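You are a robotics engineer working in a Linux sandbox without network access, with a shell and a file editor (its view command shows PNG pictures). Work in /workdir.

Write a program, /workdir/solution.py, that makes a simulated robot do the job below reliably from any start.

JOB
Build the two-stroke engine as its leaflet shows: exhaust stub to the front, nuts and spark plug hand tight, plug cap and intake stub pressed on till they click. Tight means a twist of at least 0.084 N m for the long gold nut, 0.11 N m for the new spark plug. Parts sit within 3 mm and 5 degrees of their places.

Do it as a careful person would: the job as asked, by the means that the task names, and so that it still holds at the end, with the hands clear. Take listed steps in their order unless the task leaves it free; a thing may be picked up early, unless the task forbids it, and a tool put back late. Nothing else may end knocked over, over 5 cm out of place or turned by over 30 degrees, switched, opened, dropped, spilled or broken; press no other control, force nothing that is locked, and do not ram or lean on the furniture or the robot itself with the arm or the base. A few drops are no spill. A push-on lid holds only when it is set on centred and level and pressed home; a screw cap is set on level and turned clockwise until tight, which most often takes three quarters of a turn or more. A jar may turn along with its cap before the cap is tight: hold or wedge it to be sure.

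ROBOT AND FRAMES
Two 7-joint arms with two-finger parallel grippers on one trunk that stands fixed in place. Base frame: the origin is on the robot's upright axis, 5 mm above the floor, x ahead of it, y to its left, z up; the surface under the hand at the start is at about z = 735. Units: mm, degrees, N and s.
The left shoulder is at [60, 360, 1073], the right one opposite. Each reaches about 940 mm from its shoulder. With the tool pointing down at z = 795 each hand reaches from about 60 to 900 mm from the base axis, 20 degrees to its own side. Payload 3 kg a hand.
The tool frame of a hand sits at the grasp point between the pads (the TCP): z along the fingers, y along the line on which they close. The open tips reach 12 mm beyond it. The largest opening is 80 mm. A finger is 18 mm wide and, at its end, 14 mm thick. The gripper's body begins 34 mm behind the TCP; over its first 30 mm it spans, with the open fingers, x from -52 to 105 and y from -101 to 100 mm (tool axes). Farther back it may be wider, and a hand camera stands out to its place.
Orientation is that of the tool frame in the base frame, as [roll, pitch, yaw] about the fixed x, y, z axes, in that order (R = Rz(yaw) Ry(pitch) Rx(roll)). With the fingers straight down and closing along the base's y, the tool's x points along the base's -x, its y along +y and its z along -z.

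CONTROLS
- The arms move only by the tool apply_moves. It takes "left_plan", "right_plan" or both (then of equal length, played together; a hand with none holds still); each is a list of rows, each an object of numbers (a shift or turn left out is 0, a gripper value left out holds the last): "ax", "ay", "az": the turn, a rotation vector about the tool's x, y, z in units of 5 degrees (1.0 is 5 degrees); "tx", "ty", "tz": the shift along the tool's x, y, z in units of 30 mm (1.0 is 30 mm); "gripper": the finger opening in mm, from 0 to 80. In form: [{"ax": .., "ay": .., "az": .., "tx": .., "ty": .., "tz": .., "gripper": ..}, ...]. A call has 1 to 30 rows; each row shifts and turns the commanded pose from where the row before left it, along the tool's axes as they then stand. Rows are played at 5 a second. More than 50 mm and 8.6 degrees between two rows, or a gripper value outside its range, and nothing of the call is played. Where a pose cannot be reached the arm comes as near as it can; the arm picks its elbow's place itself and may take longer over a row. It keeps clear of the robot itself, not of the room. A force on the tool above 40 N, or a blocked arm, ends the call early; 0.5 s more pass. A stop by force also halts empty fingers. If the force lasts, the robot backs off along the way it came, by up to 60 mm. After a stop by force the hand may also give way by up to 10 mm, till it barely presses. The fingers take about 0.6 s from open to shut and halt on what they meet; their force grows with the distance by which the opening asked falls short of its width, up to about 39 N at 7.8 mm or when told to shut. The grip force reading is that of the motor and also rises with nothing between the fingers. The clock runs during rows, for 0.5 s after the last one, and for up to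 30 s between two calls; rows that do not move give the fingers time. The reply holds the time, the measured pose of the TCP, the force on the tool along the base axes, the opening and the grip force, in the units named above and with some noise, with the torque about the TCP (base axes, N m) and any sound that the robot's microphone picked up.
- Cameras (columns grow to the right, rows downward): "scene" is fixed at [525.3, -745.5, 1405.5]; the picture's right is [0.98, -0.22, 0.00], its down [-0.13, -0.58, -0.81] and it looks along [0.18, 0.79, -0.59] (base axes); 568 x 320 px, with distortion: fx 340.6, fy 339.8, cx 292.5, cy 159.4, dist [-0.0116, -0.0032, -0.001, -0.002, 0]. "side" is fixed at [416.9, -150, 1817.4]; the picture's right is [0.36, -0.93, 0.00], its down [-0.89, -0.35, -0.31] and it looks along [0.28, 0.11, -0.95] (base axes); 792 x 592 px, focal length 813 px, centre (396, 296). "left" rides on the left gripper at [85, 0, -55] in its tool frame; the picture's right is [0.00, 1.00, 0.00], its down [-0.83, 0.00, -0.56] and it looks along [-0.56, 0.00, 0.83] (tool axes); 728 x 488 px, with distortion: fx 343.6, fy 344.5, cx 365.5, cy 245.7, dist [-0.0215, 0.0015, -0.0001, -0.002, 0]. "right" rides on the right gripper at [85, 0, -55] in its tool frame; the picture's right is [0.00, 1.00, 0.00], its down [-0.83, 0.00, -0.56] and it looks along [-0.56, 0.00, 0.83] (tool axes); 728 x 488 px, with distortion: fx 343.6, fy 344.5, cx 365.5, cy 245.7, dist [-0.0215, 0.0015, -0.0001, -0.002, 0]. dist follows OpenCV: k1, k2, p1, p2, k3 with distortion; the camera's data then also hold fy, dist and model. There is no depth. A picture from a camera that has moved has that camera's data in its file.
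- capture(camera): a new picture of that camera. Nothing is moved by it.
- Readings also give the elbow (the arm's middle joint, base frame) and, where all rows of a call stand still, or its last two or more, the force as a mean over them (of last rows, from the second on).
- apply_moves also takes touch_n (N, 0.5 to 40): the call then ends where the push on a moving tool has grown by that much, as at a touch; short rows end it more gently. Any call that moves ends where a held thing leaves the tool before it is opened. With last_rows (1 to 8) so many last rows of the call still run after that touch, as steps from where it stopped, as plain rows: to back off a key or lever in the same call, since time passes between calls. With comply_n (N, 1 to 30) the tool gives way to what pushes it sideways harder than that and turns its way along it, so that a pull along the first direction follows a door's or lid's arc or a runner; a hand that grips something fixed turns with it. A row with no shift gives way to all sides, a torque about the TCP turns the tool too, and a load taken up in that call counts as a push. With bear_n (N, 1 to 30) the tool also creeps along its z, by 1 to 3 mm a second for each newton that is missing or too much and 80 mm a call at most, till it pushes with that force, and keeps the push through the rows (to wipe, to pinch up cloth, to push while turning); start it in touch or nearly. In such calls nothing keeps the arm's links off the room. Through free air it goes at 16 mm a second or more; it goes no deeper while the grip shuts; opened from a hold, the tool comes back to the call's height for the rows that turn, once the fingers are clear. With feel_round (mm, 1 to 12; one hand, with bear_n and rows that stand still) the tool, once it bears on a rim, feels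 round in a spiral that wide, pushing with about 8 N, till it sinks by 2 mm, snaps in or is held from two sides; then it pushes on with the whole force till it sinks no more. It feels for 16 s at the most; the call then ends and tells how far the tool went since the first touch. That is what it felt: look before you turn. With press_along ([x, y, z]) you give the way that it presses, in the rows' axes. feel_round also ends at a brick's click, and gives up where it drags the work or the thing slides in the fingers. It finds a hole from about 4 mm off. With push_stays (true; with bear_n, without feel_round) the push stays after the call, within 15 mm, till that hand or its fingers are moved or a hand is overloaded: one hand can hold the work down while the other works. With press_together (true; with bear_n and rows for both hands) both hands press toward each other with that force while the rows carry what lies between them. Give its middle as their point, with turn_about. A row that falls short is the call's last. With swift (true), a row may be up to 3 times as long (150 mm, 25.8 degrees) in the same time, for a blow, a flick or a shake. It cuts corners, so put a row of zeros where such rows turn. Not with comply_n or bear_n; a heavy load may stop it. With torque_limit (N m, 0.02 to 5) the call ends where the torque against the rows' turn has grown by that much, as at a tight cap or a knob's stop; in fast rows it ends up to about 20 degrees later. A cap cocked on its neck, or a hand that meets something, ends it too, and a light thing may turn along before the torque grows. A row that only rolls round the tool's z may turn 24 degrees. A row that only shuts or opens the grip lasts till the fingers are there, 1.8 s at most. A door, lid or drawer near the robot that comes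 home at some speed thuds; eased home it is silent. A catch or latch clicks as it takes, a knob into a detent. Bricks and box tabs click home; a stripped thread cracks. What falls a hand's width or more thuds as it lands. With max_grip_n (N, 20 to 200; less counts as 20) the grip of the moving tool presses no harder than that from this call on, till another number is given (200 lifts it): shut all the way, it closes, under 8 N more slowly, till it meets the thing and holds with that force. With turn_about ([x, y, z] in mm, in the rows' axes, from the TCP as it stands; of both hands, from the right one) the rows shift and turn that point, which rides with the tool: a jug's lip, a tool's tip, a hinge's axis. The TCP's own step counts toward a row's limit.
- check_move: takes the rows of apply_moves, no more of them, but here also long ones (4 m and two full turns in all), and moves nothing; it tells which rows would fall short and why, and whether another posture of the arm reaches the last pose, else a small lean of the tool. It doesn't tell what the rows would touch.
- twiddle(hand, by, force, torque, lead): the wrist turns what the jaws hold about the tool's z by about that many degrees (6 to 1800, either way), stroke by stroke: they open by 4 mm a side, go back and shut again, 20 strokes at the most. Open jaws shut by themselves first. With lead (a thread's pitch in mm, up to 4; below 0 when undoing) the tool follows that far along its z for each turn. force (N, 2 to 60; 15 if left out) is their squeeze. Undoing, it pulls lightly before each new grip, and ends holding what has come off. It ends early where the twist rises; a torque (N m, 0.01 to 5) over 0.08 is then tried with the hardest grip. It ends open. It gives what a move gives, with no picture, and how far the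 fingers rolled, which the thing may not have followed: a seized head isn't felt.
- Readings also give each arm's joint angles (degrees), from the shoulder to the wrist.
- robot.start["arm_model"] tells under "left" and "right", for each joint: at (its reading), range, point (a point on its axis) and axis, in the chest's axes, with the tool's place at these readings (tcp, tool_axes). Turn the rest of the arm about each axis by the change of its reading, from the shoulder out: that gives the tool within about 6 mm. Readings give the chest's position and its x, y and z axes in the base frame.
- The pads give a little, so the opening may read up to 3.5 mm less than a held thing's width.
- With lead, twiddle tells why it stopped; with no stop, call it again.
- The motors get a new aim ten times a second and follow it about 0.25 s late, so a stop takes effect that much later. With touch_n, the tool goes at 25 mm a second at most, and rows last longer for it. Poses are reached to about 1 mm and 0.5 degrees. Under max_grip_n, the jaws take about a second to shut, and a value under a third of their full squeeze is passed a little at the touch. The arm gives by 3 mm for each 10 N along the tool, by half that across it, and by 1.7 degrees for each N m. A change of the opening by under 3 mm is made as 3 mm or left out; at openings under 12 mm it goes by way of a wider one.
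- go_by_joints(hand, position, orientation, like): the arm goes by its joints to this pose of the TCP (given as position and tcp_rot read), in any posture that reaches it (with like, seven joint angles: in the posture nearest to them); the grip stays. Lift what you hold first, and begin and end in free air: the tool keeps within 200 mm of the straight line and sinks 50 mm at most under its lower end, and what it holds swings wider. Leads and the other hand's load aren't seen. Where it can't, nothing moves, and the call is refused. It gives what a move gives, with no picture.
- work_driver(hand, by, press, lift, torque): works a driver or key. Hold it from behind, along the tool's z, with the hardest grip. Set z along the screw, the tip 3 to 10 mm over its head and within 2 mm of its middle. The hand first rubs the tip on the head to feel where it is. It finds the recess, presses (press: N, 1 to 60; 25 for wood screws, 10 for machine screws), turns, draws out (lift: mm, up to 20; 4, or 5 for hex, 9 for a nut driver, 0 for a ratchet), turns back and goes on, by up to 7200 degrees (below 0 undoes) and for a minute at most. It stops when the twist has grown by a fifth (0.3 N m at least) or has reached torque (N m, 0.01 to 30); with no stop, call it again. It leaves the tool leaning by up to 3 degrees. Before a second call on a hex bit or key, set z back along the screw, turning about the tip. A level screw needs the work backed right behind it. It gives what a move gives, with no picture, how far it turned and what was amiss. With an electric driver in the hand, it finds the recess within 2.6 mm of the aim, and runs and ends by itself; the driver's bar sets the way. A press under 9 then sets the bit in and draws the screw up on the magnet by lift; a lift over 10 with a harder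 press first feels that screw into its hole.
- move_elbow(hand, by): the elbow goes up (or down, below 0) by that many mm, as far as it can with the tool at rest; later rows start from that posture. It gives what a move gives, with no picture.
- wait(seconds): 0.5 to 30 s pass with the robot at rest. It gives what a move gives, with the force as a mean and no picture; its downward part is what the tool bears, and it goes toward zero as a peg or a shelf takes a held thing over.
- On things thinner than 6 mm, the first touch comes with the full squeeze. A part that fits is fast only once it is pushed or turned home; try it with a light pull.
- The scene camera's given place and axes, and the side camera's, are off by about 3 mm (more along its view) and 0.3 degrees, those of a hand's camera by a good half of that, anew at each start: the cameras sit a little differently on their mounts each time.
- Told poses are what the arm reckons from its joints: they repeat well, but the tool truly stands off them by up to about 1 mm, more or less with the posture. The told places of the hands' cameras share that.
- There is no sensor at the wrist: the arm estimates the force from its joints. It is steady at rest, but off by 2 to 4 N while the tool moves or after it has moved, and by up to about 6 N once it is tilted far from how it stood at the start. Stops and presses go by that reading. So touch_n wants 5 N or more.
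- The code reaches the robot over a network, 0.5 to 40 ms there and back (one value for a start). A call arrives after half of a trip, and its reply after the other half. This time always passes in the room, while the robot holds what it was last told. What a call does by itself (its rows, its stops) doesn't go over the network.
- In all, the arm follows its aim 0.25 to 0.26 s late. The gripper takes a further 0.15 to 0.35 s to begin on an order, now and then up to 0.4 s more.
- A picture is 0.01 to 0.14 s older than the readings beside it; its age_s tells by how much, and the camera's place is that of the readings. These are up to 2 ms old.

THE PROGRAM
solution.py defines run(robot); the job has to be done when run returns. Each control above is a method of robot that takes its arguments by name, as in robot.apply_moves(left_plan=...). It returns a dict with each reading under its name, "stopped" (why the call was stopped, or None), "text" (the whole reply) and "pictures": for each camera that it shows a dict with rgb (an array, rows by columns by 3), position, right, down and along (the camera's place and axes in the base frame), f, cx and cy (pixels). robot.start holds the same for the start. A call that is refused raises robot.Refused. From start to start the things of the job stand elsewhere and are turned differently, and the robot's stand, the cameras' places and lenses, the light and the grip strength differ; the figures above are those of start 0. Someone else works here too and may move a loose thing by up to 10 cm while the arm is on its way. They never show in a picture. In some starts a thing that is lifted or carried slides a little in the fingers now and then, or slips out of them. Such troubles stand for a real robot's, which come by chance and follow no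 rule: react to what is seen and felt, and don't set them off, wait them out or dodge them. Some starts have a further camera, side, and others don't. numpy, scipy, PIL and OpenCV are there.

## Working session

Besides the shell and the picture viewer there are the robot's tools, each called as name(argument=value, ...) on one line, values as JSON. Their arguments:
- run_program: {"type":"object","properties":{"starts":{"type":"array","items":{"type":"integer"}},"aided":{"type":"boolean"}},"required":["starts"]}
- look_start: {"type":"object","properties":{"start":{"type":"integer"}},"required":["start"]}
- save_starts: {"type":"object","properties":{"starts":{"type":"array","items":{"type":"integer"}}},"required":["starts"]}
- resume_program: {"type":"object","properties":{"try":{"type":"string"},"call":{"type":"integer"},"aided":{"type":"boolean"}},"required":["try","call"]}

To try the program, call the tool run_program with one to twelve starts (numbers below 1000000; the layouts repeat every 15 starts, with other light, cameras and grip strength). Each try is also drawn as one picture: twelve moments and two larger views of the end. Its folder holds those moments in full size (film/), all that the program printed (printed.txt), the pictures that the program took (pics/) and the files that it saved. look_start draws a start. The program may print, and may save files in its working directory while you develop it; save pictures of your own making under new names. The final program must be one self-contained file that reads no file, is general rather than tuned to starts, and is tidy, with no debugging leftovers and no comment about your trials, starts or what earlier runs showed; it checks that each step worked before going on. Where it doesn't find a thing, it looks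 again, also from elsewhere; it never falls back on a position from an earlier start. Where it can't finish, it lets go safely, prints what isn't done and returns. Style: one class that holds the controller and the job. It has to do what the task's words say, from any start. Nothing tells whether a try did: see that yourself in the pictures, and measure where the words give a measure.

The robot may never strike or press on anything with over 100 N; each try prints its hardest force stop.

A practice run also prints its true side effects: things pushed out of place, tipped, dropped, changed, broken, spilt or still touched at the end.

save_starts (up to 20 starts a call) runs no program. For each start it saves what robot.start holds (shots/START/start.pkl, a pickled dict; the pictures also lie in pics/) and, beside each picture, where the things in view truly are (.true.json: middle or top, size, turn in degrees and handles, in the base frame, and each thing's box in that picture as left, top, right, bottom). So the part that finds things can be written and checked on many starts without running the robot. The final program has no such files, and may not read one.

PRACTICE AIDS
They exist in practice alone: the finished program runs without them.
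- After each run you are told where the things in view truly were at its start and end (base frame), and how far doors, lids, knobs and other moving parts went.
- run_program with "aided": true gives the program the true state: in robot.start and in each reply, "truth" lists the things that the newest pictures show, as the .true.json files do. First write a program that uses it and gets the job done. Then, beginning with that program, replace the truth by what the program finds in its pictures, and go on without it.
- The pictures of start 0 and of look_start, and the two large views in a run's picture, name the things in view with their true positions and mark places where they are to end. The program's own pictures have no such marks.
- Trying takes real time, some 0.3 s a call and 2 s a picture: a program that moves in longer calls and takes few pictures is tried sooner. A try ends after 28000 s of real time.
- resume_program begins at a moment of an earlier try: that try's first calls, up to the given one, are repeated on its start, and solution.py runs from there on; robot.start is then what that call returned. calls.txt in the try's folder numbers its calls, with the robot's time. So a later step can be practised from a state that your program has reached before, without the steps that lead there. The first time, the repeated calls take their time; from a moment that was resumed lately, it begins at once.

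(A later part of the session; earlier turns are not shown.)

run_program(starts=[210,211,212,213,214,215,216,217,218,219])

```text
start 210: the program ran to its end; ended at 2115 s after 860 calls; force stops 0; side effects: none; picture: runs/037_start210/film.png
truly, at the start (base frame, mm): green base gasket middle [594.0, 343.0, 752.0], turned -70.0 degrees; copper head gasket middle [698.0, 380.0, 752.0], turned -70.0 degrees; finned cylinder barrel middle [515.0, 138.0, 766.0], turned 10.0 degrees; small finned head middle [654.0, 212.0, 748.0], turned -102.0 degrees; hollow dowel middle [782.0, 155.0, 743.0], turned 56.0 degrees; hollow dowel middle [763.0, -50.0, 743.0], turned 81.0 degrees; thick black washer middle [719.0, -180.0, 760.0], turned -78.0 degrees; thick black washer middle [730.0, -229.0, 760.0], turned -78.0 degrees; thick black washer middle [740.0, -278.0, 760.0], turned -78.0 degrees; thick black washer middle [751.0, -327.0, 760.0], turned -78.0 degrees; reed valve middle [804.0, 37.0, 752.0], turned -60.0 degrees; long gold nut middle [668.0, -191.0, 758.0], turned -78.0 degrees; long gold nut middle [679.0, -240.0, 758.0], turned -78.0 degrees; long gold nut middle [689.0, -289.0, 758.0], turned -78.0 degrees; long gold nut middle [700.0, -338.0, 758.0], turned -78.0 degrees; new spark plug middle [799.0, -265.0, 774.0], turned -78.0 degrees
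truly, at the end (base frame, mm): green base gasket middle [672.0, 43.0, 828.0], turned -81.0 degrees; copper head gasket middle [672.0, 43.0, 891.0], turned -81.0 degrees; finned cylinder barrel middle [662.0, 42.0, 860.0], turned -81.0 degrees; small finned head middle [672.0, 42.0, 905.0], turned -81.0 degrees; hollow dowel middle [704.0, 20.0, 830.0], turned 92.0 degrees; hollow dowel middle [640.0, 66.0, 830.0], turned -148.0 degrees; thick black washer middle [694.0, 74.0, 920.0], turned -70.0 degrees; thick black washer middle [648.0, 11.0, 920.0], turned -67.0 degrees; thick black washer middle [704.0, 19.0, 920.0], turned -51.0 degrees; thick black washer middle [640.0, 65.0, 920.0], turned -51.0 degrees; reed valve middle [685.0, -39.0, 798.0], turned 99.0 degrees; long gold nut middle [695.0, 75.0, 930.0], turned -122.0 degrees; long gold nut middle [648.0, 11.0, 930.0], turned -62.0 degrees; long gold nut middle [703.0, 19.0, 930.0], turned -71.0 degrees; long gold nut middle [639.0, 66.0, 930.0], turned -68.0 degrees; new spark plug middle [672.0, 42.0, 938.0], turned -39.0 degrees
The reed valve: the hand could not get at it.
The reed valve: it was no longer at its place.
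fitted 18

start 211: the program ran to its end; ended at 1855 s after 767 calls; force stops 0; side effects: none; picture: runs/037_start211/film.png
truly, at the start (base frame, mm): green base gasket middle [508.0, 292.0, 755.0], turned -76.0 degrees; copper head gasket middle [614.0, 319.0, 755.0], turned -76.0 degrees; finned cylinder barrel middle [802.0, -56.0, 770.0], turned -16.0 degrees; small finned head middle [747.0, 176.0, 752.0], turned -92.0 degrees; hollow dowel middle [944.0, -315.0, 746.0], turned 164.0 degrees; hollow dowel middle [836.0, -405.0, 746.0], turned -125.0 degrees; thick black washer middle [715.0, -199.0, 763.0], turned -76.0 degrees; thick black washer middle [727.0, -247.0, 763.0], turned -76.0 degrees; thick black washer middle [738.0, -296.0, 763.0], turned -76.0 degrees; thick black washer middle [750.0, -344.0, 763.0], turned -76.0 degrees; reed valve middle [480.0, -157.0, 755.0], turned -177.0 degrees; long gold nut middle [664.0, -211.0, 762.0], turned -76.0 degrees; long gold nut middle [676.0, -260.0, 762.0], turned -76.0 degrees; long gold nut middle [688.0, -308.0, 762.0], turned -76.0 degrees; long gold nut middle [700.0, -357.0, 762.0], turned -76.0 degrees; new spark plug middle [797.0, -282.0, 778.0], turned -76.0 degrees
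truly, at the end (base frame, mm): green base gasket middle [677.0, -1.0, 831.0], turned -80.0 degrees; copper head gasket middle [676.0, -1.0, 895.0], turned -80.0 degrees; finned cylinder barrel middle [667.0, -2.0, 863.0], turned -80.0 degrees; small finned head middle [677.0, -1.0, 909.0], turned -80.0 degrees; hollow dowel middle [644.0, 22.0, 834.0], turned 53.0 degrees; hollow dowel middle [709.0, -24.0, 833.0], turned -116.0 degrees; thick black washer middle [698.0, 32.0, 923.0], turned -95.0 degrees; thick black washer middle [654.0, -34.0, 923.0], turned -50.0 degrees; thick black washer middle [709.0, -24.0, 923.0], turned -51.0 degrees; thick black washer middle [643.0, 22.0, 923.0], turned -51.0 degrees; reed valve middle [691.0, -82.0, 801.0], turned 100.0 degrees; long gold nut middle [699.0, 31.0, 934.0], turned -60.0 degrees; long gold nut middle [653.0, -34.0, 934.0], turned -60.0 degrees; long gold nut middle [708.0, -24.0, 934.0], turned -69.0 degrees; long gold nut middle [643.0, 21.0, 934.0], turned -80.0 degrees; new spark plug middle [677.0, -1.0, 942.0], turned -46.0 degrees
fitted 18

start 212: the program ran to its end; ended at 782 s after 472 calls; force stops 0; side effects: none; picture: runs/037_start212/film.png
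truly, at the start (base frame, mm): green base gasket middle [550.0, 398.0, 754.0], turned -78.0 degrees; copper head gasket middle [658.0, 421.0, 754.0], turned -78.0 degrees; finned cylinder barrel middle [543.0, 139.0, 768.0], turned 119.0 degrees; small finned head middle [680.0, 280.0, 750.0], turned -52.0 degrees; hollow dowel middle [752.0, -340.0, 745.0], turned -17.0 degrees; hollow dowel middle [776.0, 82.0, 745.0], turned -141.0 degrees; thick black washer middle [708.0, -104.0, 762.0], turned -74.0 degrees; thick black washer middle [722.0, -152.0, 762.0], turned -74.0 degrees; thick black washer middle [736.0, -200.0, 762.0], turned -74.0 degrees; thick black washer middle [749.0, -248.0, 762.0], turned -74.0 degrees; reed valve middle [509.0, -18.0, 754.0], turned -26.0 degrees; long gold nut middle [658.0, -118.0, 760.0], turned -74.0 degrees; long gold nut middle [672.0, -166.0, 760.0], turned -74.0 degrees; long gold nut middle [686.0, -214.0, 760.0], turned -74.0 degrees; long gold nut middle [699.0, -262.0, 760.0], turned -74.0 degrees; new spark plug middle [793.0, -183.0, 776.0], turned -74.0 degrees
truly, at the end (base frame, mm): 
The long gold nut: it slipped out of the fingers.
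The long gold nut: no hand can get at it.
The long gold nut: no hand can get at it.
The long gold nut: no hand can get at it.
The long gold nut: no hand can get at it.
The long gold nut: no hand can get at it.
The long gold nut: no hand can get at it.
The long gold nut: no hand can get at it.
The long gold nut: no hand can get at it.
FAILED Setback('no hand can get at it')
fitted 10

start 213: the program ran to its end; ended at 1969 s after 825 calls; force stops 0; side effects: none; picture: runs/037_start213/film.png
truly, at the start (base frame, mm): green base gasket middle [813.0, 275.0, 767.0], turned -98.0 degrees; copper head gasket middle [922.0, 260.0, 767.0], turned -98.0 degrees; finned cylinder barrel middle [524.0, 114.0, 781.0], turned 118.0 degrees; small finned head middle [764.0, 159.0, 763.0], turned -80.0 degrees; hollow dowel middle [751.0, -30.0, 757.0], turned 75.0 degrees; hollow dowel middle [537.0, -32.0, 757.0], turned 10.0 degrees; thick black washer middle [535.0, -197.0, 774.0], turned -97.0 degrees; thick black washer middle [530.0, -246.0, 774.0], turned -97.0 degrees; thick black washer middle [524.0, -296.0, 774.0], turned -97.0 degrees; thick black washer middle [518.0, -346.0, 774.0], turned -97.0 degrees; reed valve middle [829.0, -116.0, 766.0], turned -110.0 degrees; long gold nut middle [484.0, -190.0, 773.0], turned -96.0 degrees; long gold nut middle [478.0, -240.0, 773.0], turned -97.0 degrees; long gold nut middle [472.0, -290.0, 773.0], turned -97.0 degrees; long gold nut middle [466.0, -340.0, 773.0], turned -97.0 degrees; new spark plug middle [584.0, -303.0, 789.0], turned -97.0 degrees
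truly, at the end (base frame, mm): green base gasket middle [664.0, -26.0, 843.0], turned -98.0 degrees; copper head gasket middle [664.0, -25.0, 906.0], turned -98.0 degrees; finned cylinder barrel middle [655.0, -25.0, 874.0], turned -98.0 degrees; small finned head middle [665.0, -27.0, 920.0], turned -98.0 degrees; hollow dowel middle [641.0, 6.0, 844.0], turned -1.0 degrees; thick black washer middle [695.0, -2.0, 934.0], turned -53.0 degrees; thick black washer middle [633.0, -50.0, 934.0], turned -69.0 degrees; thick black washer middle [688.0, -58.0, 934.0], turned -82.0 degrees; thick black washer middle [640.0, 6.0, 934.0], turned -55.0 degrees; reed valve middle [653.0, -108.0, 812.0], turned -98.0 degrees; long gold nut middle [696.0, -2.0, 945.0], turned -78.0 degrees; long gold nut middle [632.0, -50.0, 945.0], turned -96.0 degrees; long gold nut middle [688.0, -58.0, 945.0], turned -87.0 degrees; long gold nut middle [640.0, 6.0, 945.0], turned -41.0 degrees; new spark plug middle [665.0, -27.0, 953.0], turned -77.0 degrees; red plug cap middle [665.0, -27.0, 978.0], turned -61.0 degrees
The copper head gasket: it had to be put aside.
fitted 18

start 214: the program ran to its end; ended at 541 s after 227 calls; force stops 0; side effects: none; picture: runs/037_start214/film.png
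truly, at the start (base frame, mm): green base gasket middle [737.0, 361.0, 757.0], turned -92.0 degrees; copper head gasket middle [847.0, 357.0, 757.0], turned -92.0 degrees; finned cylinder barrel middle [441.0, 60.0, 771.0], turned -67.0 degrees; small finned head middle [751.0, 224.0, 753.0], turned 167.0 degrees; hollow dowel middle [598.0, -367.0, 748.0], turned -87.0 degrees; hollow dowel middle [778.0, -396.0, 748.0], turned 44.0 degrees; thick black washer middle [645.0, -150.0, 765.0], turned -106.0 degrees; thick black washer middle [631.0, -198.0, 765.0], turned -106.0 degrees; thick black washer middle [617.0, -246.0, 765.0], turned -106.0 degrees; thick black washer middle [604.0, -294.0, 765.0], turned -106.0 degrees; reed valve middle [781.0, -26.0, 757.0], turned 92.0 degrees; long gold nut middle [595.0, -135.0, 763.0], turned -106.0 degrees; long gold nut middle [581.0, -184.0, 763.0], turned -106.0 degrees; long gold nut middle [567.0, -232.0, 763.0], turned -106.0 degrees; long gold nut middle [554.0, -280.0, 763.0], turned -106.0 degrees; new spark plug middle [675.0, -262.0, 780.0], turned -106.0 degrees
truly, at the end (base frame, mm): green base gasket middle [737.0, 361.0, 757.0], turned -92.0 degrees; copper head gasket middle [847.0, 357.0, 757.0], turned -92.0 degrees; finned cylinder barrel middle [441.0, 60.0, 771.0], turned -67.0 degrees; small finned head middle [751.0, 224.0, 753.0], turned 167.0 degrees; hollow dowel middle [688.0, 20.0, 835.0], turned -64.0 degrees; hollow dowel middle [830.0, -401.0, 748.0], turned 41.0 degrees; thick black washer middle [645.0, -150.0, 765.0], turned -106.0 degrees; thick black washer middle [631.0, -198.0, 765.0], turned -106.0 degrees; thick black washer middle [617.0, -246.0, 765.0], turned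 -106.0 degrees; thick black washer middle [604.0, -294.0, 765.0], turned -106.0 degrees; reed valve middle [781.0, -26.0, 757.0], turned 92.0 degrees; long gold nut middle [595.0, -135.0, 763.0], turned -106.0 degrees; long gold nut middle [581.0, -184.0, 763.0], turned -106.0 degrees; long gold nut middle [567.0, -232.0, 763.0], turned -106.0 degrees; long gold nut middle [554.0, -280.0, 763.0], turned -106.0 degrees; new spark plug middle [675.0, -262.0, 780.0], turned -106.0 degrees
The dowel: the hand could not get at it.
The dowel: the hand could not get at it.
The dowel: the hand could not get at it.
The dowel: the hand could not get at it.
The dowel: the hand could not get at it.
The dowel: it was not quite where it had been seen.
The dowel: it was not quite where it had been seen.
The dowel: the hand could not get at it.
The dowel: it was not quite where it had been seen.
FAILED Setback('it was not quite where it had been seen')
fitted 1

start 215: the program ran to its end; ended at 1785 s after 757 calls; force stops 1, the hardest at 40 N; side effects: none; picture: runs/037_start215/film.png
truly, at the start (base frame, mm): green base gasket middle [630.0, 527.0, 764.0], turned -91.0 degrees; copper head gasket middle [740.0, 526.0, 764.0], turned -91.0 degrees; finned cylinder barrel middle [730.0, 396.0, 778.0], turned 89.0 degrees; small finned head middle [499.0, 226.0, 760.0], turned 70.0 degrees; hollow dowel middle [819.0, 152.0, 755.0], turned -17.0 degrees; hollow dowel middle [796.0, 194.0, 755.0], turned -142.0 degrees; thick black washer middle [637.0, -36.0, 772.0], turned -87.0 degrees; thick black washer middle [640.0, -86.0, 772.0], turned -87.0 degrees; thick black washer middle [643.0, -136.0, 772.0], turned -87.0 degrees; thick black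 washer middle [646.0, -186.0, 772.0], turned -87.0 degrees; reed valve middle [526.0, 97.0, 764.0], turned 128.0 degrees; long gold nut middle [585.0, -39.0, 770.0], turned -87.0 degrees; long gold nut middle [588.0, -89.0, 770.0], turned -87.0 degrees; long gold nut middle [591.0, -139.0, 770.0], turned -87.0 degrees; long gold nut middle [594.0, -189.0, 770.0], turned -87.0 degrees; new spark plug middle [703.0, -133.0, 787.0], turned -87.0 degrees
truly, at the end (base frame, mm): green base gasket middle [659.0, 188.0, 840.0], turned -86.0 degrees; copper head gasket middle [659.0, 187.0, 904.0], turned -86.0 degrees; finned cylinder barrel middle [650.0, 187.0, 872.0], turned -86.0 degrees; small finned head middle [659.0, 187.0, 917.0], turned 94.0 degrees; hollow dowel middle [629.0, 214.0, 842.0], turned -89.0 degrees; hollow dowel middle [689.0, 162.0, 842.0], turned 175.0 degrees; thick black washer middle [685.0, 217.0, 932.0], turned -72.0 degrees; thick black washer middle [633.0, 158.0, 932.0], turned -73.0 degrees; thick black washer middle [688.0, 162.0, 932.0], turned -72.0 degrees; thick black washer middle [628.0, 215.0, 932.0], turned -96.0 degrees; reed valve middle [665.0, 105.0, 810.0], turned -86.0 degrees; long gold nut middle [685.0, 218.0, 942.0], turned -43.0 degrees; long gold nut middle [632.0, 158.0, 942.0], turned -40.0 degrees; long gold nut middle [688.0, 162.0, 942.0], turned -47.0 degrees; long gold nut middle [629.0, 214.0, 942.0], turned -49.0 degrees; new spark plug middle [659.0, 187.0, 951.0], turned -75.0 degrees
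The cylinder barrel: it slipped out of the fingers.
The head: it slipped out of the fingers.
fitted 18

start 216: the program ran to its end; ended at 1707 s after 686 calls; force stops 0; side effects: none; picture: runs/037_start216/film.png
truly, at the start (base frame, mm): green base gasket middle [598.0, 447.0, 755.0], turned -81.0 degrees; copper head gasket middle [707.0, 464.0, 755.0], turned -81.0 degrees; finned cylinder barrel middle [753.0, 184.0, 770.0], turned 115.0 degrees; small finned head middle [614.0, 320.0, 752.0], turned -66.0 degrees; hollow dowel middle [636.0, -287.0, 746.0], turned 61.0 degrees; hollow dowel middle [524.0, 100.0, 746.0], turned 124.0 degrees; thick black washer middle [590.0, -43.0, 763.0], turned -85.0 degrees; thick black washer middle [594.0, -93.0, 763.0], turned -85.0 degrees; thick black washer middle [598.0, -143.0, 763.0], turned -85.0 degrees; thick black washer middle [602.0, -193.0, 763.0], turned -85.0 degrees; reed valve middle [821.0, -122.0, 755.0], turned -126.0 degrees; long gold nut middle [538.0, -47.0, 762.0], turned -85.0 degrees; long gold nut middle [542.0, -97.0, 762.0], turned -85.0 degrees; long gold nut middle [546.0, -147.0, 762.0], turned -85.0 degrees; long gold nut middle [551.0, -197.0, 762.0], turned -85.0 degrees; new spark plug middle [658.0, -138.0, 778.0], turned -85.0 degrees
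truly, at the end (base frame, mm): green base gasket middle [628.0, 148.0, 831.0], turned -80.0 degrees; copper head gasket middle [629.0, 147.0, 895.0], turned -80.0 degrees; finned cylinder barrel middle [619.0, 146.0, 863.0], turned -80.0 degrees; small finned head middle [629.0, 147.0, 909.0], turned -81.0 degrees; hollow dowel middle [596.0, 170.0, 833.0], turned 100.0 degrees; hollow dowel middle [661.0, 124.0, 833.0], turned 103.0 degrees; thick black washer middle [651.0, 179.0, 923.0], turned -43.0 degrees; thick black washer middle [605.0, 115.0, 923.0], turned -59.0 degrees; thick black washer middle [660.0, 124.0, 923.0], turned -57.0 degrees; thick black washer middle [595.0, 169.0, 923.0], turned -58.0 degrees; reed valve middle [642.0, 67.0, 801.0], turned -80.0 degrees; long gold nut middle [651.0, 179.0, 934.0], turned -59.0 degrees; long gold nut middle [605.0, 115.0, 934.0], turned -78.0 degrees; long gold nut middle [660.0, 124.0, 934.0], turned -85.0 degrees; long gold nut middle [596.0, 170.0, 934.0], turned -79.0 degrees; new spark plug middle [629.0, 147.0, 942.0], turned -42.0 degrees
fitted 18

start 217: the program ran to its end; ended at 1692 s after 718 calls; force stops 0; side effects: none; picture: runs/037_start217/film.png
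truly, at the start (base frame, mm): green base gasket middle [566.0, 525.0, 754.0], turned -76.0 degrees; copper head gasket middle [673.0, 552.0, 754.0], turned -76.0 degrees; finned cylinder barrel middle [359.0, 296.0, 768.0], turned 155.0 degrees; small finned head middle [687.0, 384.0, 750.0], turned 69.0 degrees; hollow dowel middle [784.0, 168.0, 744.0], turned -154.0 degrees; hollow dowel middle [812.0, 97.0, 744.0], turned 101.0 degrees; thick black washer middle [628.0, 17.0, 761.0], turned -93.0 degrees; thick black washer middle [625.0, -33.0, 761.0], turned -93.0 degrees; thick black washer middle [623.0, -83.0, 761.0], turned -93.0 degrees; thick black washer middle [620.0, -133.0, 761.0], turned -93.0 degrees; reed valve middle [750.0, 274.0, 753.0], turned 17.0 degrees; long gold nut middle [576.0, 20.0, 760.0], turned -93.0 degrees; long gold nut middle [573.0, -30.0, 760.0], turned -93.0 degrees; long gold nut middle [571.0, -80.0, 760.0], turned -93.0 degrees; long gold nut middle [568.0, -130.0, 760.0], turned -93.0 degrees; new spark plug middle [682.0, -86.0, 776.0], turned -93.0 degrees
truly, at the end (base frame, mm): copper head gasket middle [619.0, 208.0, 893.0], turned -78.0 degrees; finned cylinder barrel middle [610.0, 206.0, 861.0], turned -77.0 degrees; small finned head middle [620.0, 208.0, 907.0], turned 102.0 degrees; hollow dowel middle [586.0, 230.0, 832.0], turned 142.0 degrees; hollow dowel middle [653.0, 187.0, 831.0], turned 145.0 degrees; thick black washer middle [641.0, 242.0, 921.0], turned -63.0 degrees; thick black washer middle [598.0, 174.0, 921.0], turned -77.0 degrees; thick black washer middle [653.0, 187.0, 921.0], turned -78.0 degrees; thick black washer middle [585.0, 229.0, 921.0], turned -33.0 degrees; reed valve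 middle [638.0, 129.0, 799.0], turned -78.0 degrees; long gold nut middle [640.0, 242.0, 932.0], turned -60.0 degrees; long gold nut middle [598.0, 175.0, 932.0], turned -74.0 degrees; long gold nut middle [653.0, 187.0, 932.0], turned -86.0 degrees; long gold nut middle [586.0, 229.0, 932.0], turned -65.0 degrees; new spark plug middle [620.0, 208.0, 940.0], turned -69.0 degrees; red plug cap middle [620.0, 208.0, 965.0], turned -70.0 degrees
The dowel: it was no longer at its place.
fitted 18

start 218: the program ran to its end; ended at 1640 s after 670 calls; force stops 0; side effects: none; picture: runs/037_start218/film.png
truly, at the start (base frame, mm): green base gasket middle [520.0, 569.0, 764.0], turned -69.0 degrees; copper head gasket middle [623.0, 609.0, 764.0], turned -69.0 degrees; finned cylinder barrel middle [482.0, 413.0, 779.0], turned -5.0 degrees; small finned head middle [635.0, 455.0, 761.0], turned -86.0 degrees; hollow dowel middle [829.0, 211.0, 755.0], turned -89.0 degrees; hollow dowel middle [504.0, 241.0, 755.0], turned 112.0 degrees; thick black washer middle [680.0, 78.0, 772.0], turned -73.0 degrees; thick black washer middle [694.0, 30.0, 772.0], turned -73.0 degrees; thick black washer middle [709.0, -18.0, 772.0], turned -73.0 degrees; thick black washer middle [724.0, -66.0, 772.0], turned -73.0 degrees; reed valve middle [538.0, -4.0, 764.0], turned -79.0 degrees; long gold nut middle [630.0, 63.0, 771.0], turned -73.0 degrees; long gold nut middle [645.0, 15.0, 771.0], turned -73.0 degrees; long gold nut middle [659.0, -33.0, 771.0], turned -73.0 degrees; long gold nut middle [674.0, -81.0, 771.0], turned -73.0 degrees; new spark plug middle [766.0, 0.0, 787.0], turned -73.0 degrees
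truly, at the end (base frame, mm): finned cylinder barrel middle [633.0, 265.0, 872.0], turned -78.0 degrees; small finned head middle [644.0, 267.0, 917.0], turned -76.0 degrees; hollow dowel middle [609.0, 288.0, 842.0], turned -105.0 degrees; hollow dowel middle [676.0, 246.0, 842.0], turned 113.0 degrees; thick black washer middle [664.0, 301.0, 932.0], turned -62.0 degrees; thick black washer middle [621.0, 234.0, 932.0], turned -37.0 degrees; thick black washer middle [677.0, 247.0, 932.0], turned -62.0 degrees; thick black washer middle [610.0, 289.0, 932.0], turned -86.0 degrees; reed valve middle [662.0, 188.0, 810.0], turned -75.0 degrees; long gold nut middle [664.0, 301.0, 942.0], turned -58.0 degrees; long gold nut middle [622.0, 234.0, 942.0], turned -61.0 degrees; long gold nut middle [677.0, 246.0, 942.0], turned -67.0 degrees; long gold nut middle [609.0, 288.0, 942.0], turned -65.0 degrees; new spark plug middle [644.0, 267.0, 951.0], turned -41.0 degrees; red plug cap middle [644.0, 267.0, 976.0], turned -72.0 degrees; black intake stub middle [662.0, 188.0, 839.0], turned -44.0 degrees
fitted 18

start 219: the program ran to its end; ended at 1809 s after 736 calls; force stops 0; side effects: none; picture: runs/037_start219/film.png
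truly, at the start (base frame, mm): green base gasket middle [598.0, 283.0, 752.0], turned -71.0 degrees; copper head gasket middle [702.0, 318.0, 752.0], turned -72.0 degrees; finned cylinder barrel middle [784.0, 69.0, 767.0], turned -136.0 degrees; small finned head middle [521.0, 125.0, 749.0], turned 34.0 degrees; hollow dowel middle [534.0, -112.0, 743.0], turned 146.0 degrees; hollow dowel middle [541.0, -141.0, 743.0], turned 152.0 degrees; thick black washer middle [672.0, -192.0, 760.0], turned -81.0 degrees; thick black washer middle [680.0, -241.0, 760.0], turned -81.0 degrees; thick black washer middle [688.0, -290.0, 760.0], turned -81.0 degrees; thick black washer middle [697.0, -340.0, 760.0], turned -81.0 degrees; reed valve middle [556.0, -57.0, 752.0], turned 71.0 degrees; long gold nut middle [621.0, -200.0, 759.0], turned -80.0 degrees; long gold nut middle [629.0, -249.0, 759.0], turned -81.0 degrees; long gold nut middle [637.0, -299.0, 759.0], turned -81.0 degrees; long gold nut middle [645.0, -348.0, 759.0], turned -81.0 degrees; new spark plug middle [747.0, -280.0, 775.0], turned -81.0 degrees
truly, at the end (base frame, mm): green base gasket middle [670.0, -1.0, 828.0], turned -88.0 degrees; copper head gasket middle [669.0, -2.0, 892.0], turned -88.0 degrees; finned cylinder barrel middle [660.0, -2.0, 860.0], turned -88.0 degrees; small finned head middle [669.0, -2.0, 906.0], turned 92.0 degrees; hollow dowel middle [641.0, 25.0, 831.0], turned 173.0 degrees; hollow dowel middle [698.0, -29.0, 830.0], turned 176.0 degrees; thick black washer middle [696.0, 27.0, 920.0], turned -80.0 degrees; thick black washer middle [642.0, -31.0, 920.0], turned -58.0 degrees; thick black washer middle [699.0, -29.0, 920.0], turned -58.0 degrees; thick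 black washer middle [641.0, 25.0, 920.0], turned -44.0 degrees; reed valve middle [673.0, -85.0, 798.0], turned -88.0 degrees; long gold nut middle [697.0, 27.0, 931.0], turned -55.0 degrees; long gold nut middle [642.0, -31.0, 931.0], turned -56.0 degrees; long gold nut middle [698.0, -29.0, 931.0], turned -80.0 degrees; long gold nut middle [641.0, 25.0, 931.0], turned -61.0 degrees; new spark plug middle [669.0, -2.0, 939.0], turned -40.0 degrees
fitted 18
```

```bash
cd /workdir; ls; wc -l src/*; cat dev/mk.sh; cat dev/lg.sh; ls runs | tail -15
```

```text
__pycache__
dev
old
pics
runs
shots
solution.py
src
start0
view
    27 src/00_head.py
   302 src/10_geometry.py
   108 src/20_parts.py
   316 src/30_vision.py
   140 src/40_kinds.py
   293 src/50_arms.py
   257 src/55_survey.py
   154 src/60_plan.py
   219 src/70_handle.py
   173 src/80_job.py
  1989 total
#!/bin/bash
# mk.sh [dev files]: builds solution.py
cd /workdir; cat src/*.py "$@" > solution.py; python3 -m py_compile solution.py && wc -l solution.py
#!/bin/bash
# lg.sh RUN START from to : log between checkpoints
sed -n "/CHECKPOINT $3/,/CHECKPOINT ${4:-zzz}/p" /workdir/runs/$1_start$2/log.txt | grep -v "^Mon\|^Tue\|max_grip_n" | sed -E "s/, 'press_along': \[[^]]*\]//; s/ +/ /g; s/\[ /[/g; s/ \]/]/g; s/apply_moves //; s/; the commanded pose is now the measured one//; s/stopped in row/row/; s/ \((left|right) hand\)//; s/'//g" | cut -c1-${W:-210}
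034_start207
034_start208
034_start209
035_start207
036_start130
037_start210
037_start211
037_start212
037_start213
037_start214
037_start215
037_start216
037_start217
037_start218
037_start219
```

```bash
cd /workdir; cat src/70_handle.py src/80_job.py
```

```text
    # ---- taking and setting down

    def lose(self, name, place, reason):
        self.things.pop(name, None)
        self.stages.pop(name, None)
        self.missing[name], self.held = place, None
        raise Setback(reason)

    def drift(self, name, view):
        """The small move from where a fixed thing is known to be to where it is by a hand's picture."""
        known = self.things[name]
        seen = guess(known.model, known.frame, [1, 1, 0.5, 0.005, 0.005, 0.3], known.names)
        fit([seen], [view], (4, 2))
        return seen.frame @ inverse(known.frame)

    def follow(self, name, views, reaches):
        """Refit a resting part to close views. It counts as missing if the last view should show it but does not."""
        known = self.things[name]
        if name in self.fitted:
            return self.drift("crankcase", views[-1]) @ known.frame
        slack = 0.7, ASLANT if known.slack[3] == ASLANT else LEVEL
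        last = self.match(name, known.frame, views[-1:], reaches, *slack)
        if last.seen > len(known.model.points) / 4:
            if last.score < PRESENT and oddness_in(views[-1:], name)(carry(last.frame, last.model.skin)).mean() < 0.3:
                self.lose(name, known.frame[:3, 3], "it was no longer at its place")
            self.register(name, self.match(name, known.frame, views, reaches, *slack))
        return self.things[name].frame

    def approach(self, name, way):
        """Bring the open fingers round a part, watching it on the way down. Gives the last picture."""
        hand, views, target, opening = way.hand, [], way.like @ way.tool, way.grip.opening
        self.things[name].frame = way.like
        self.make_way_for(hand)
        height = max(70, self.lift_needed(self.terrain(), hand, target, [opening], ROOMY, way.swivel) + 8)
        if not self.travel(hand, raised(target, height), gap=opening, descent=height, swivel=way.swivel):
            raise Setback("the hand was stopped on its way")
        terrain = self.terrain(but=name)
        for height, reaches in ((height, (10, 6, 3, 2)), (25, (10, 6, 3, 2)), (2 * way.low, (4, 2)))[not way.cramped:]:
            views.append(self.look(hand))
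            target = self.follow(name, views, reaches) @ way.tool
            planned, needed = self.lift_needed(terrain, hand, np.array([way.like @ way.tool, target]),
                                               [opening - 2], (0, -2, 0), way.swivel)
            if needed > max(planned, 0) + 3 and norm((target - way.like @ way.tool) * [40, 40, 40, 1]) > 1.5:
                raise Setback("it was not quite where it had been seen")
            target = raised(target, height)
            self.settle(hand, target, speed=25 if easy(way) else 8, touch_n=7)
            if norm(self.tool(hand)[:3, 3] - target[:3, 3]) > 3:
                self.shunned.append(way.like @ way.tool)
                raise Setback("the hand could not get at it")
        if way.low:     # a flat part is taken with the fingertips resting on what it lies on
            self.move(hand, raised(self.aim[hand], -4.3), speed=5, touch_n=12)
        views.append(self.look(hand))
        self.follow(name, views, (4, 2))
        return views[-1]

    def take(self, name, way):
        """Close the fingers on a part, note how it lies between them, and lift it."""
        hand, grip, part = way.hand, way.grip, kind_of(name)
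        view = self.approach(name, way)
        thing = self.things[name]
        if part.face:
            self.colours[name] = colour_of(view, thing.frame, part.face, name)
        self.shunned.append(view.tool)      # till the grip has proved itself
        self.set_gap(hand, 0, max_grip_n=part.squeeze)
        if not part.gaps[0] < self.gap(hand) - grip.width < part.gaps[1]:
            self.set_gap(hand, min(80, max(grip.opening, self.gap(hand) + 4)))
            self.lose(name, thing.frame[:3, 3], "the fingers did not close on it")
        off = inverse(view.tool @ PAD_SPOT) @ thing.frame @ grip.taking @ PAD_SPOT
        frame = PAD_SPOT @ twist(off[:3, 3] * [1, 0, 1], rotvec(off) * [0, 1, 0]) @ inverse(grip.frame @ PAD_SPOT)
        self.register(name, guess(part.model, frame, np.ones(6), held=True, axes=inverse(frame) @ plumb_in(view.tool)))
        self.hand, self.held, self.width = hand, name, max(grip.width, self.gap(hand))
        self.rise(32, speed=50)
        self.check_hold()
        self.shunned.pop()

    def rise(self, least, speed=80):
        """Lift the working hand straight up, out of all tight places."""
        aim, gap = self.aim[self.hand], self.gap(self.hand)
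        lift = self.lift_needed(self.terrain(), self.hand, aim, [gap], ROOMY) + 10
        self.move(self.hand, raised(aim, max(lift, least)), speed=speed, rest=1)

    def load(self):
        """The held part, if it is still held."""
        if "left the tool" in self.reading["text"]:
            self.move(self.hand, rest=10)
        if self.gap(self.hand) < max(0.4 * self.width, self.width - 22):
            self.lose(self.held, self.tool(self.hand)[:3, 3], "it slipped out of the fingers")
        return self.things[self.held]

    def check_hold(self):
        """See whether the held part has sunk or swung between the pads. Gives the picture."""
        known, view, part = self.load(), self.look(self.hand), kind_of(self.held)
        now, before = plumb_in(view.tool), known.frame @ known.axes
        gasket = part.grips is GASKET_GRIPS     # the closing pads may tip it or turn it

        def trial(plumb, sink, swing, roll, spin, slack):
            frame = plumb @ twist((0, 0, sink), (roll, swing, 0)) @ inverse(plumb) @ known.frame @ pose(yaw=spin)
            thing = guess(known.model, frame, slack, known.names, held=True, axes=inverse(frame) @ plumb)
            fit([thing], [view], (10, 6, 3, 2) if gasket else (5, 3, 2))
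            change = inverse(plumb) @ thing.frame @ inverse(known.frame @ pose(yaw=spin)) @ plumb
            pinched = (np.abs(carry(thing.frame, known.model.skin)[:, ::2]) < (PAD_HALF + 3, TIP + 1)).all(1).any()
            thing.merit = (pinched * thing.score * thing.seen / (thing.seen + 10)
                           - min(0.1, (rotvec(change)[1] / 60) ** 2) - (change[0, 3] / slack[0] / 16) ** 2)
            return thing

        shares = np.linspace(0, 1, 1 + round(angle_between(now[:3, 2], before[:3, 2]) / 25))
        plumbs, rolls = [between(now, before, share) for share in shares], (0, -7, 7) if gasket else (0,)
        spins = (0, 20, 40) if part.lead else range(-45, 46, 15) if part.model is REED and self.width > 44 else (0,)
        best = trial(now, 0, 0, 0, 0, [0.02, 1, 0.02, 0.05, 0.05, 0.2])
        for enough, sinks, swings, aside in ((0.7, range(-8 if gasket else -2, 11, 2), range(-10, 11, 5), 0.1),
                                             (0.55, range(-9, 25, 3), range(-48, 49, 8), 1.0)):
            if best.merit < enough:
                slid = max((trial(*start, [max(aside, 0.5 * gasket), 0.5, 1, 0.5, 2, 1])
                            for start in product(plumbs, sinks, swings, rolls, spins)), key=lambda thing: thing.merit)
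                best = slid if slid.merit > max(PRESENT, best.merit + 0.12) else best
        self.register(self.held, best)
        return view

    def centre(self, frame):
        """Bring the held part to a frame in small steps, till it is well centred."""
        target = frame @ inverse(self.load().frame)
        self.settle(self.hand, raised(target, 2), speed=40)
        for attempt in range(7):
            miss = target[:3, 3] - self.tool(self.hand)[:3, 3]
            if attempt and norm(miss[:2]) < 0.3 + 0.05 * attempt:
                break
            self.move(self.hand, shifted(self.aim[self.hand], miss * [0.7, 0.7, 1]), speed=15)

    def line_up(self, goal):
        """Hold the part just over its goal, going by pictures that show both. Gives the chosen setting, or None."""
        for _ in range(4):
            held = self.load()
            setting = self.best_setting(self.terrain(), self.hand, goal, inverse(held.frame), self.width)
            if not np.isfinite(setting.cost) or (kind_of(self.held).grips is GASKET_GRIPS and held.score < PRESENT):
                break
            arrived = self.travel(self.hand, raised(setting.frame, setting.mouth + 16) @ inverse(held.frame), load=held,
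                                  descent=setting.mouth + 16 - setting.drop)
            view = self.check_hold()
            if not arrived or norm(rotvec(inverse(held.frame) @ self.load().frame)) > 3:
                continue
            if goal.base:
                setting.frame = self.drift(goal.base, view) @ setting.frame
            for _ in range(3):
                before = carry(self.load().frame, held.model.skin)
                self.centre(raised(setting.frame, setting.mouth + 4))
                self.check_hold()
                if norm(carry(self.load().frame, held.model.skin) - before, axis=1).max() < 0.8:
                    break
            return setting
        return None

    def height_over(self, frame):
        return (self.tool(self.hand) @ self.load().frame)[2, 3] - frame[2, 3]

    def bear(self, force, *targets, **options):
        """Push straight down with a force, while the tool goes through the targets."""
        down = -self.tool(self.hand)[2, :3]
        self.move(self.hand, *targets, rest=5, bear_n=force, press_along=down.tolist(), **options)

    def lower(self, frame, heights, enough):
        """Lower the held part by stages, feeling for the way in where it catches. Tells whether it got low enough."""
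        for speed, height in zip((10, max(8, 20 * self.aim[self.hand][2, 2] ** 2)), heights):
            while (start := self.height_over(frame)) > height + 1:
                if self.move(self.hand, raised(self.aim[self.hand], height - start), speed=speed, touch_n=6):
                    break
                if (caught := self.height_over(frame)) > enough:
                    self.bear(9, feel_round=3)
                if norm((self.tool(self.hand) @ self.load().frame - frame)[:2, 3]) > 6:
                    return False
                if self.height_over(frame) > caught - 1.5:
                    return self.height_over(frame) < enough
        return self.height_over(frame) < enough

    def press_home(self):
        """Push the held part on. Tells whether it clicked."""
        self.sounds = set()
        self.bear(30)
        if not self.sounds & CLICKS:
            self.move(self.hand, raised(self.aim[self.hand], -35), speed=12)
        return bool(self.sounds & CLICKS)

    def put(self, goal):
        """Set the held part down at a goal and leave it. Tells whether that worked; if not, it is still held."""
        part = kind_of(self.held)
        for _ in range(3):
            if not (setting := self.line_up(goal)):
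                break
            last = setting.drop if setting.drop > (2 if part.slides_down else max(part.drop, 4)) else -3.0
            enough = goal.drop + 6 if part.slides_down else 6 if part.pressed or part.lead else setting.drop + 3
            enough = max(2.0, min(goal.depth - 2.2, enough)) if goal.base else 8.0
            if self.lower(setting.frame, (max(goal.depth - 7, last), last), max(enough, last + 1.5)):
                if not (goal.base and part.pressed) or self.press_home():
                    self.leave(setting.frame)
                    return True
            self.aim[self.hand] = self.tool(self.hand)
            self.rise(setting.mouth + 16 - self.height_over(setting.frame), speed=40)
            self.check_hold()
        return False

    def leave(self, frame):
        """Let go of the held part, which is to come to rest at a frame, and rise from it."""
        name, model = self.held, kind_of(self.held).model
        self.set_gap(self.hand, self.width + 8)
        self.register(name, guess(model, frame, np.ones(6)))
        self.held = None
        if model is BARREL and frame[2, 2] < 0.9:
            self.move(self.hand, self.aim[self.hand] @ pose(z=-70), speed=30)
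            self.lose(name, frame[:3, 3], "it had to be turned over")
        self.rise(35)

    def set_aside(self):
        """Put the held part down on a free spot, however it is held."""
        held, tool = self.load(), self.tool(self.hand)
        spot = self.free_spots(self.held, np.eye(4), 0).frames[0][:3, 3]
        skin = carry(tool @ held.frame, held.model.skin)
        self.travel(self.hand, shifted(tool, spot - (*skin.mean(0)[:2], skin[:, 2].min() - 40)), load=held)
        self.move(self.hand, raised(self.aim[self.hand], -60), speed=20, touch_n=6)
        self.leave(self.tool(self.hand) @ held.frame)

    # ---- the job

    def on_guide(self, name, views):
        """The best fit of a part on its seat, with its height over that seat."""
        part, goal = kind_of(name), self.seat_of(name)
        spin = 0.01 if part.period == ROUND else 10 if part.lead else 1
        fits = [guess(part.model, raised(frame, height), [0.5, 0.5, 3, 1, 1, spin], (name,))
                for frame in goal.frames[:4 if part.lead else 1]
                for height in np.arange(-part.thread, np.clip(part.drop, 2.5, 9), 2.0)]
        for thing in fits:
            fit([thing], views, (4, 3, 2))
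        best = max(fits, key=lambda thing: thing.score)
        best.height = best.frame[2, 3] - goal.frames[0][2, 3]
        return best

    def ring_shows(self, name, view):
        """Whether a gasket or washer shows on its studs: by its hue, and on the head by being darker than that."""
        part, seat, brightest = kind_of(name), self.seat_of(name).frames[0], np.inf
        if "head" in self.fitted:
            brightest = colour_of(view, raised(self.things["head"].frame, 23.7), 10.5, name).mean() - 0.3
        colours = [colour_of(view, raised(seat, height), part.face, name) for height in range(0, part.drop // 2, 8)]
        return any(np.ptp(colour - self.colours[name]) < 0.35 and colour.mean() < brightest for colour in colours)

    def confirm(self, name):
        """Make sure by pictures that a part is on its seat. Gives its height over the seat."""
        part, seat = kind_of(name), self.seat_of(name).frames[0]
        for least in (FOUND, PRESENT):
            views = ([self.look(self.hand)] if least == FOUND
                     else self.look_at(carry(seat, part.model.middle), 170, 2, but=name))
            if not part.face and (thing := self.on_guide(name, views)).score > least and thing.seen > 24:
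                if part.lead or thing.height <= 2.5:
                    height = seat[2, 3] + thing.height * bool(part.lead)
                    thing.frame = pose(*thing.frame[:2, 3], height, yaw_of(thing.frame))
                self.register(name, thing)
                return thing.height
            if part.face and any(self.ring_shows(name, view) for view in views):
                self.register(name, guess(part.model, seat, np.ones(6)))
                return 0.0
        return self.lose(name, seat[:3, 3], "it is not on its seat")

    def bring(self, name, seat=None):
        """Carry a part to its seat, or else to a better place on the bench. Tells whether it is on the seat."""
        way = self.next_way(name, seat, self.terrain(but=name))
        for other in self.in_the_way(name) if seat and not easy(way) else ():
            if not easy(way):
                self.persist(self.fetch, other, tries=3)
                way = self.next_way(name, seat, self.terrain(but=name))
        if not way:
            raise Setback("no hand can get at it")
        self.take(name, way)
        for stage, goal in list(enumerate([seat] + self.way_stations(name)))[way.detour:]:
            if self.put(goal):
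                self.stages[name] = stage or np.inf
                return goal is seat
        self.set_aside()
        self.lose(name, self.tool(self.hand)[:3, 3], "it had to be put aside")

    def place(self, name):
        """Get a part onto its seat."""
        part, seat = kind_of(name), self.seat_of(name)
        if name in self.missing:
            fell_at = self.missing[name]
            if not part.pressed and fell_at is not None and norm((fell_at - seat.frames[0][:3, 3])[:2]) < 45:
                with suppress(Setback):
                    if self.confirm(name) < 2.5 or part.slides_down:
                        return
        if name in self.missing:
            self.search(name)
        if not any(self.bring(name, seat) for _ in range(5)):
            raise Setback("it could not be brought to its seat")
        if self.confirm(name) > 2.5 and not (part.slides_down or part.pressed):
            raise Setback("it does not sit right")

    def work_in(self, name):
        """Take a dowel that has slid down its stud, and work it to the bottom of its hole."""
        seat = self.things[name].frame = self.seat_of(name).frames[0]
        way = self.plan(name, seat) or min(self.cramped_ways(name, seat, self.terrain(name)), key=cost_of, default=None)
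        if not way:
            return
        way.tool = inverse(way.like) @ raised(way.like @ way.tool, 3.5)
        self.approach(name, way)
        self.hand = way.hand
        self.set_gap(way.hand, 0, max_grip_n=200)
        spiral = [carry(pose(yaw=45 * i), (1.6 * np.sin(i * np.pi / 24), 0, 0)) for i in range(25)]
        self.bear(12, *shifted(self.aim[way.hand], spiral))
        self.set_gap(way.hand, way.grip.opening)
        self.rise(35)

    def twiddle(self, name, by, torque):
        """Turn a nut or the plug by at most so many degrees. Tells whether it got as tight as the torque."""
        while by > 30:
            reply = self.call("twiddle", hand=self.hand, by=min(by, 1800), lead=kind_of(name).lead, torque=torque)
            self.aim[self.hand] = self.tool(self.hand)
            if "rose to the torque" in reply["text"]:
                return True
            rolled = re.search(r"fingers rolled: ([\d.]+)", reply["text"])
            by -= max(float(rolled[1]) if rolled else 0, 360)
        return False

    def screw_down(self, name):
        """Turn a nut or the plug that stands on its thread till it is tight."""
        if name in self.missing:
            self.place(name)
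        part, frame = kind_of(name), self.things[name].frame
        if not (way := self.plan(name, frame, grips=part.grips[:1])):
            raise Setback("no hand can turn it")
        self.hand = way.hand
        self.make_way_for(way.hand)
        self.travel(way.hand, raised(way.like @ way.tool, 30), gap=way.grip.opening)
        seen = self.on_guide(name, [self.look(way.hand)])
        self.settle(way.hand, shifted(way.like @ way.tool, (seen.frame - frame)[:3, 3]), touch_n=7)
        snug = self.twiddle(name, 360 * float(max(seen.height + part.thread, 0) + 3) / part.lead, SNUG)
        if snug:
            self.twiddle(name, 90, HAND_TIGHT)
        self.rise(35)
        if self.confirm(name) > 1.8 - part.thread or not snug:
            raise Setback("it is not tight")

    def clear_the_engine(self):
        """Fetch out the parts that would be out of reach once the engine stands taller."""
        tower = guess(TOWER, self.things["crankcase"].frame, np.ones(6))
        for name in list(SEATS)[list(SEATS).index("copper"):]:
            if name in self.things:
                if not self.plan(name, self.things[name].frame, terrain=self.terrain(name, [tower])):
                    with suppress(Setback):
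                        self.persist(self.fetch, name, tries=3)

    def fetch(self, name):
        if name in self.missing:
            self.search(name)
        self.bring(name)

    def persist(self, step, name, tries=9):
        """Try a step on a part till it works."""
        for tries_left in reversed(range(tries)):
            try:
                return step(name)
            except Setback as trouble:
                print(f"The {kind_of(name).label}: {trouble}.")
                if not tries_left:
                    raise

    def install(self, name):
        self.persist(self.place, name)
        if kind_of(name).lead:
            self.persist(self.screw_down, name, tries=4)
        self.fitted.append(name)
        if kind_of(name).model is DOWEL:
            with suppress(Setback):     # the barrel pushes in a dowel that the hands cannot
                self.persist(self.work_in, name, tries=3)

    def build(self):
        """Do the whole job, or as much of it as can be done, and end with the hands empty and clear."""
        troubles = Setback, self.robot.Refused
        self.read_start()
        try:
            self.survey()
            self.clear_the_engine()
            for name in SEATS:
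                self.install(name)
            print("The engine is built.")
        except troubles as trouble:
            print(f"Stopped: {trouble}. Not fitted: {', '.join(name for name in SEATS if name not in self.fitted)}.")
        with suppress(*troubles):
            if self.held:
                self.set_aside()
        for hand in HANDS:
            with suppress(*troubles):
                self.park(hand)


def run(robot):
    EngineBuilder(robot).build()
```

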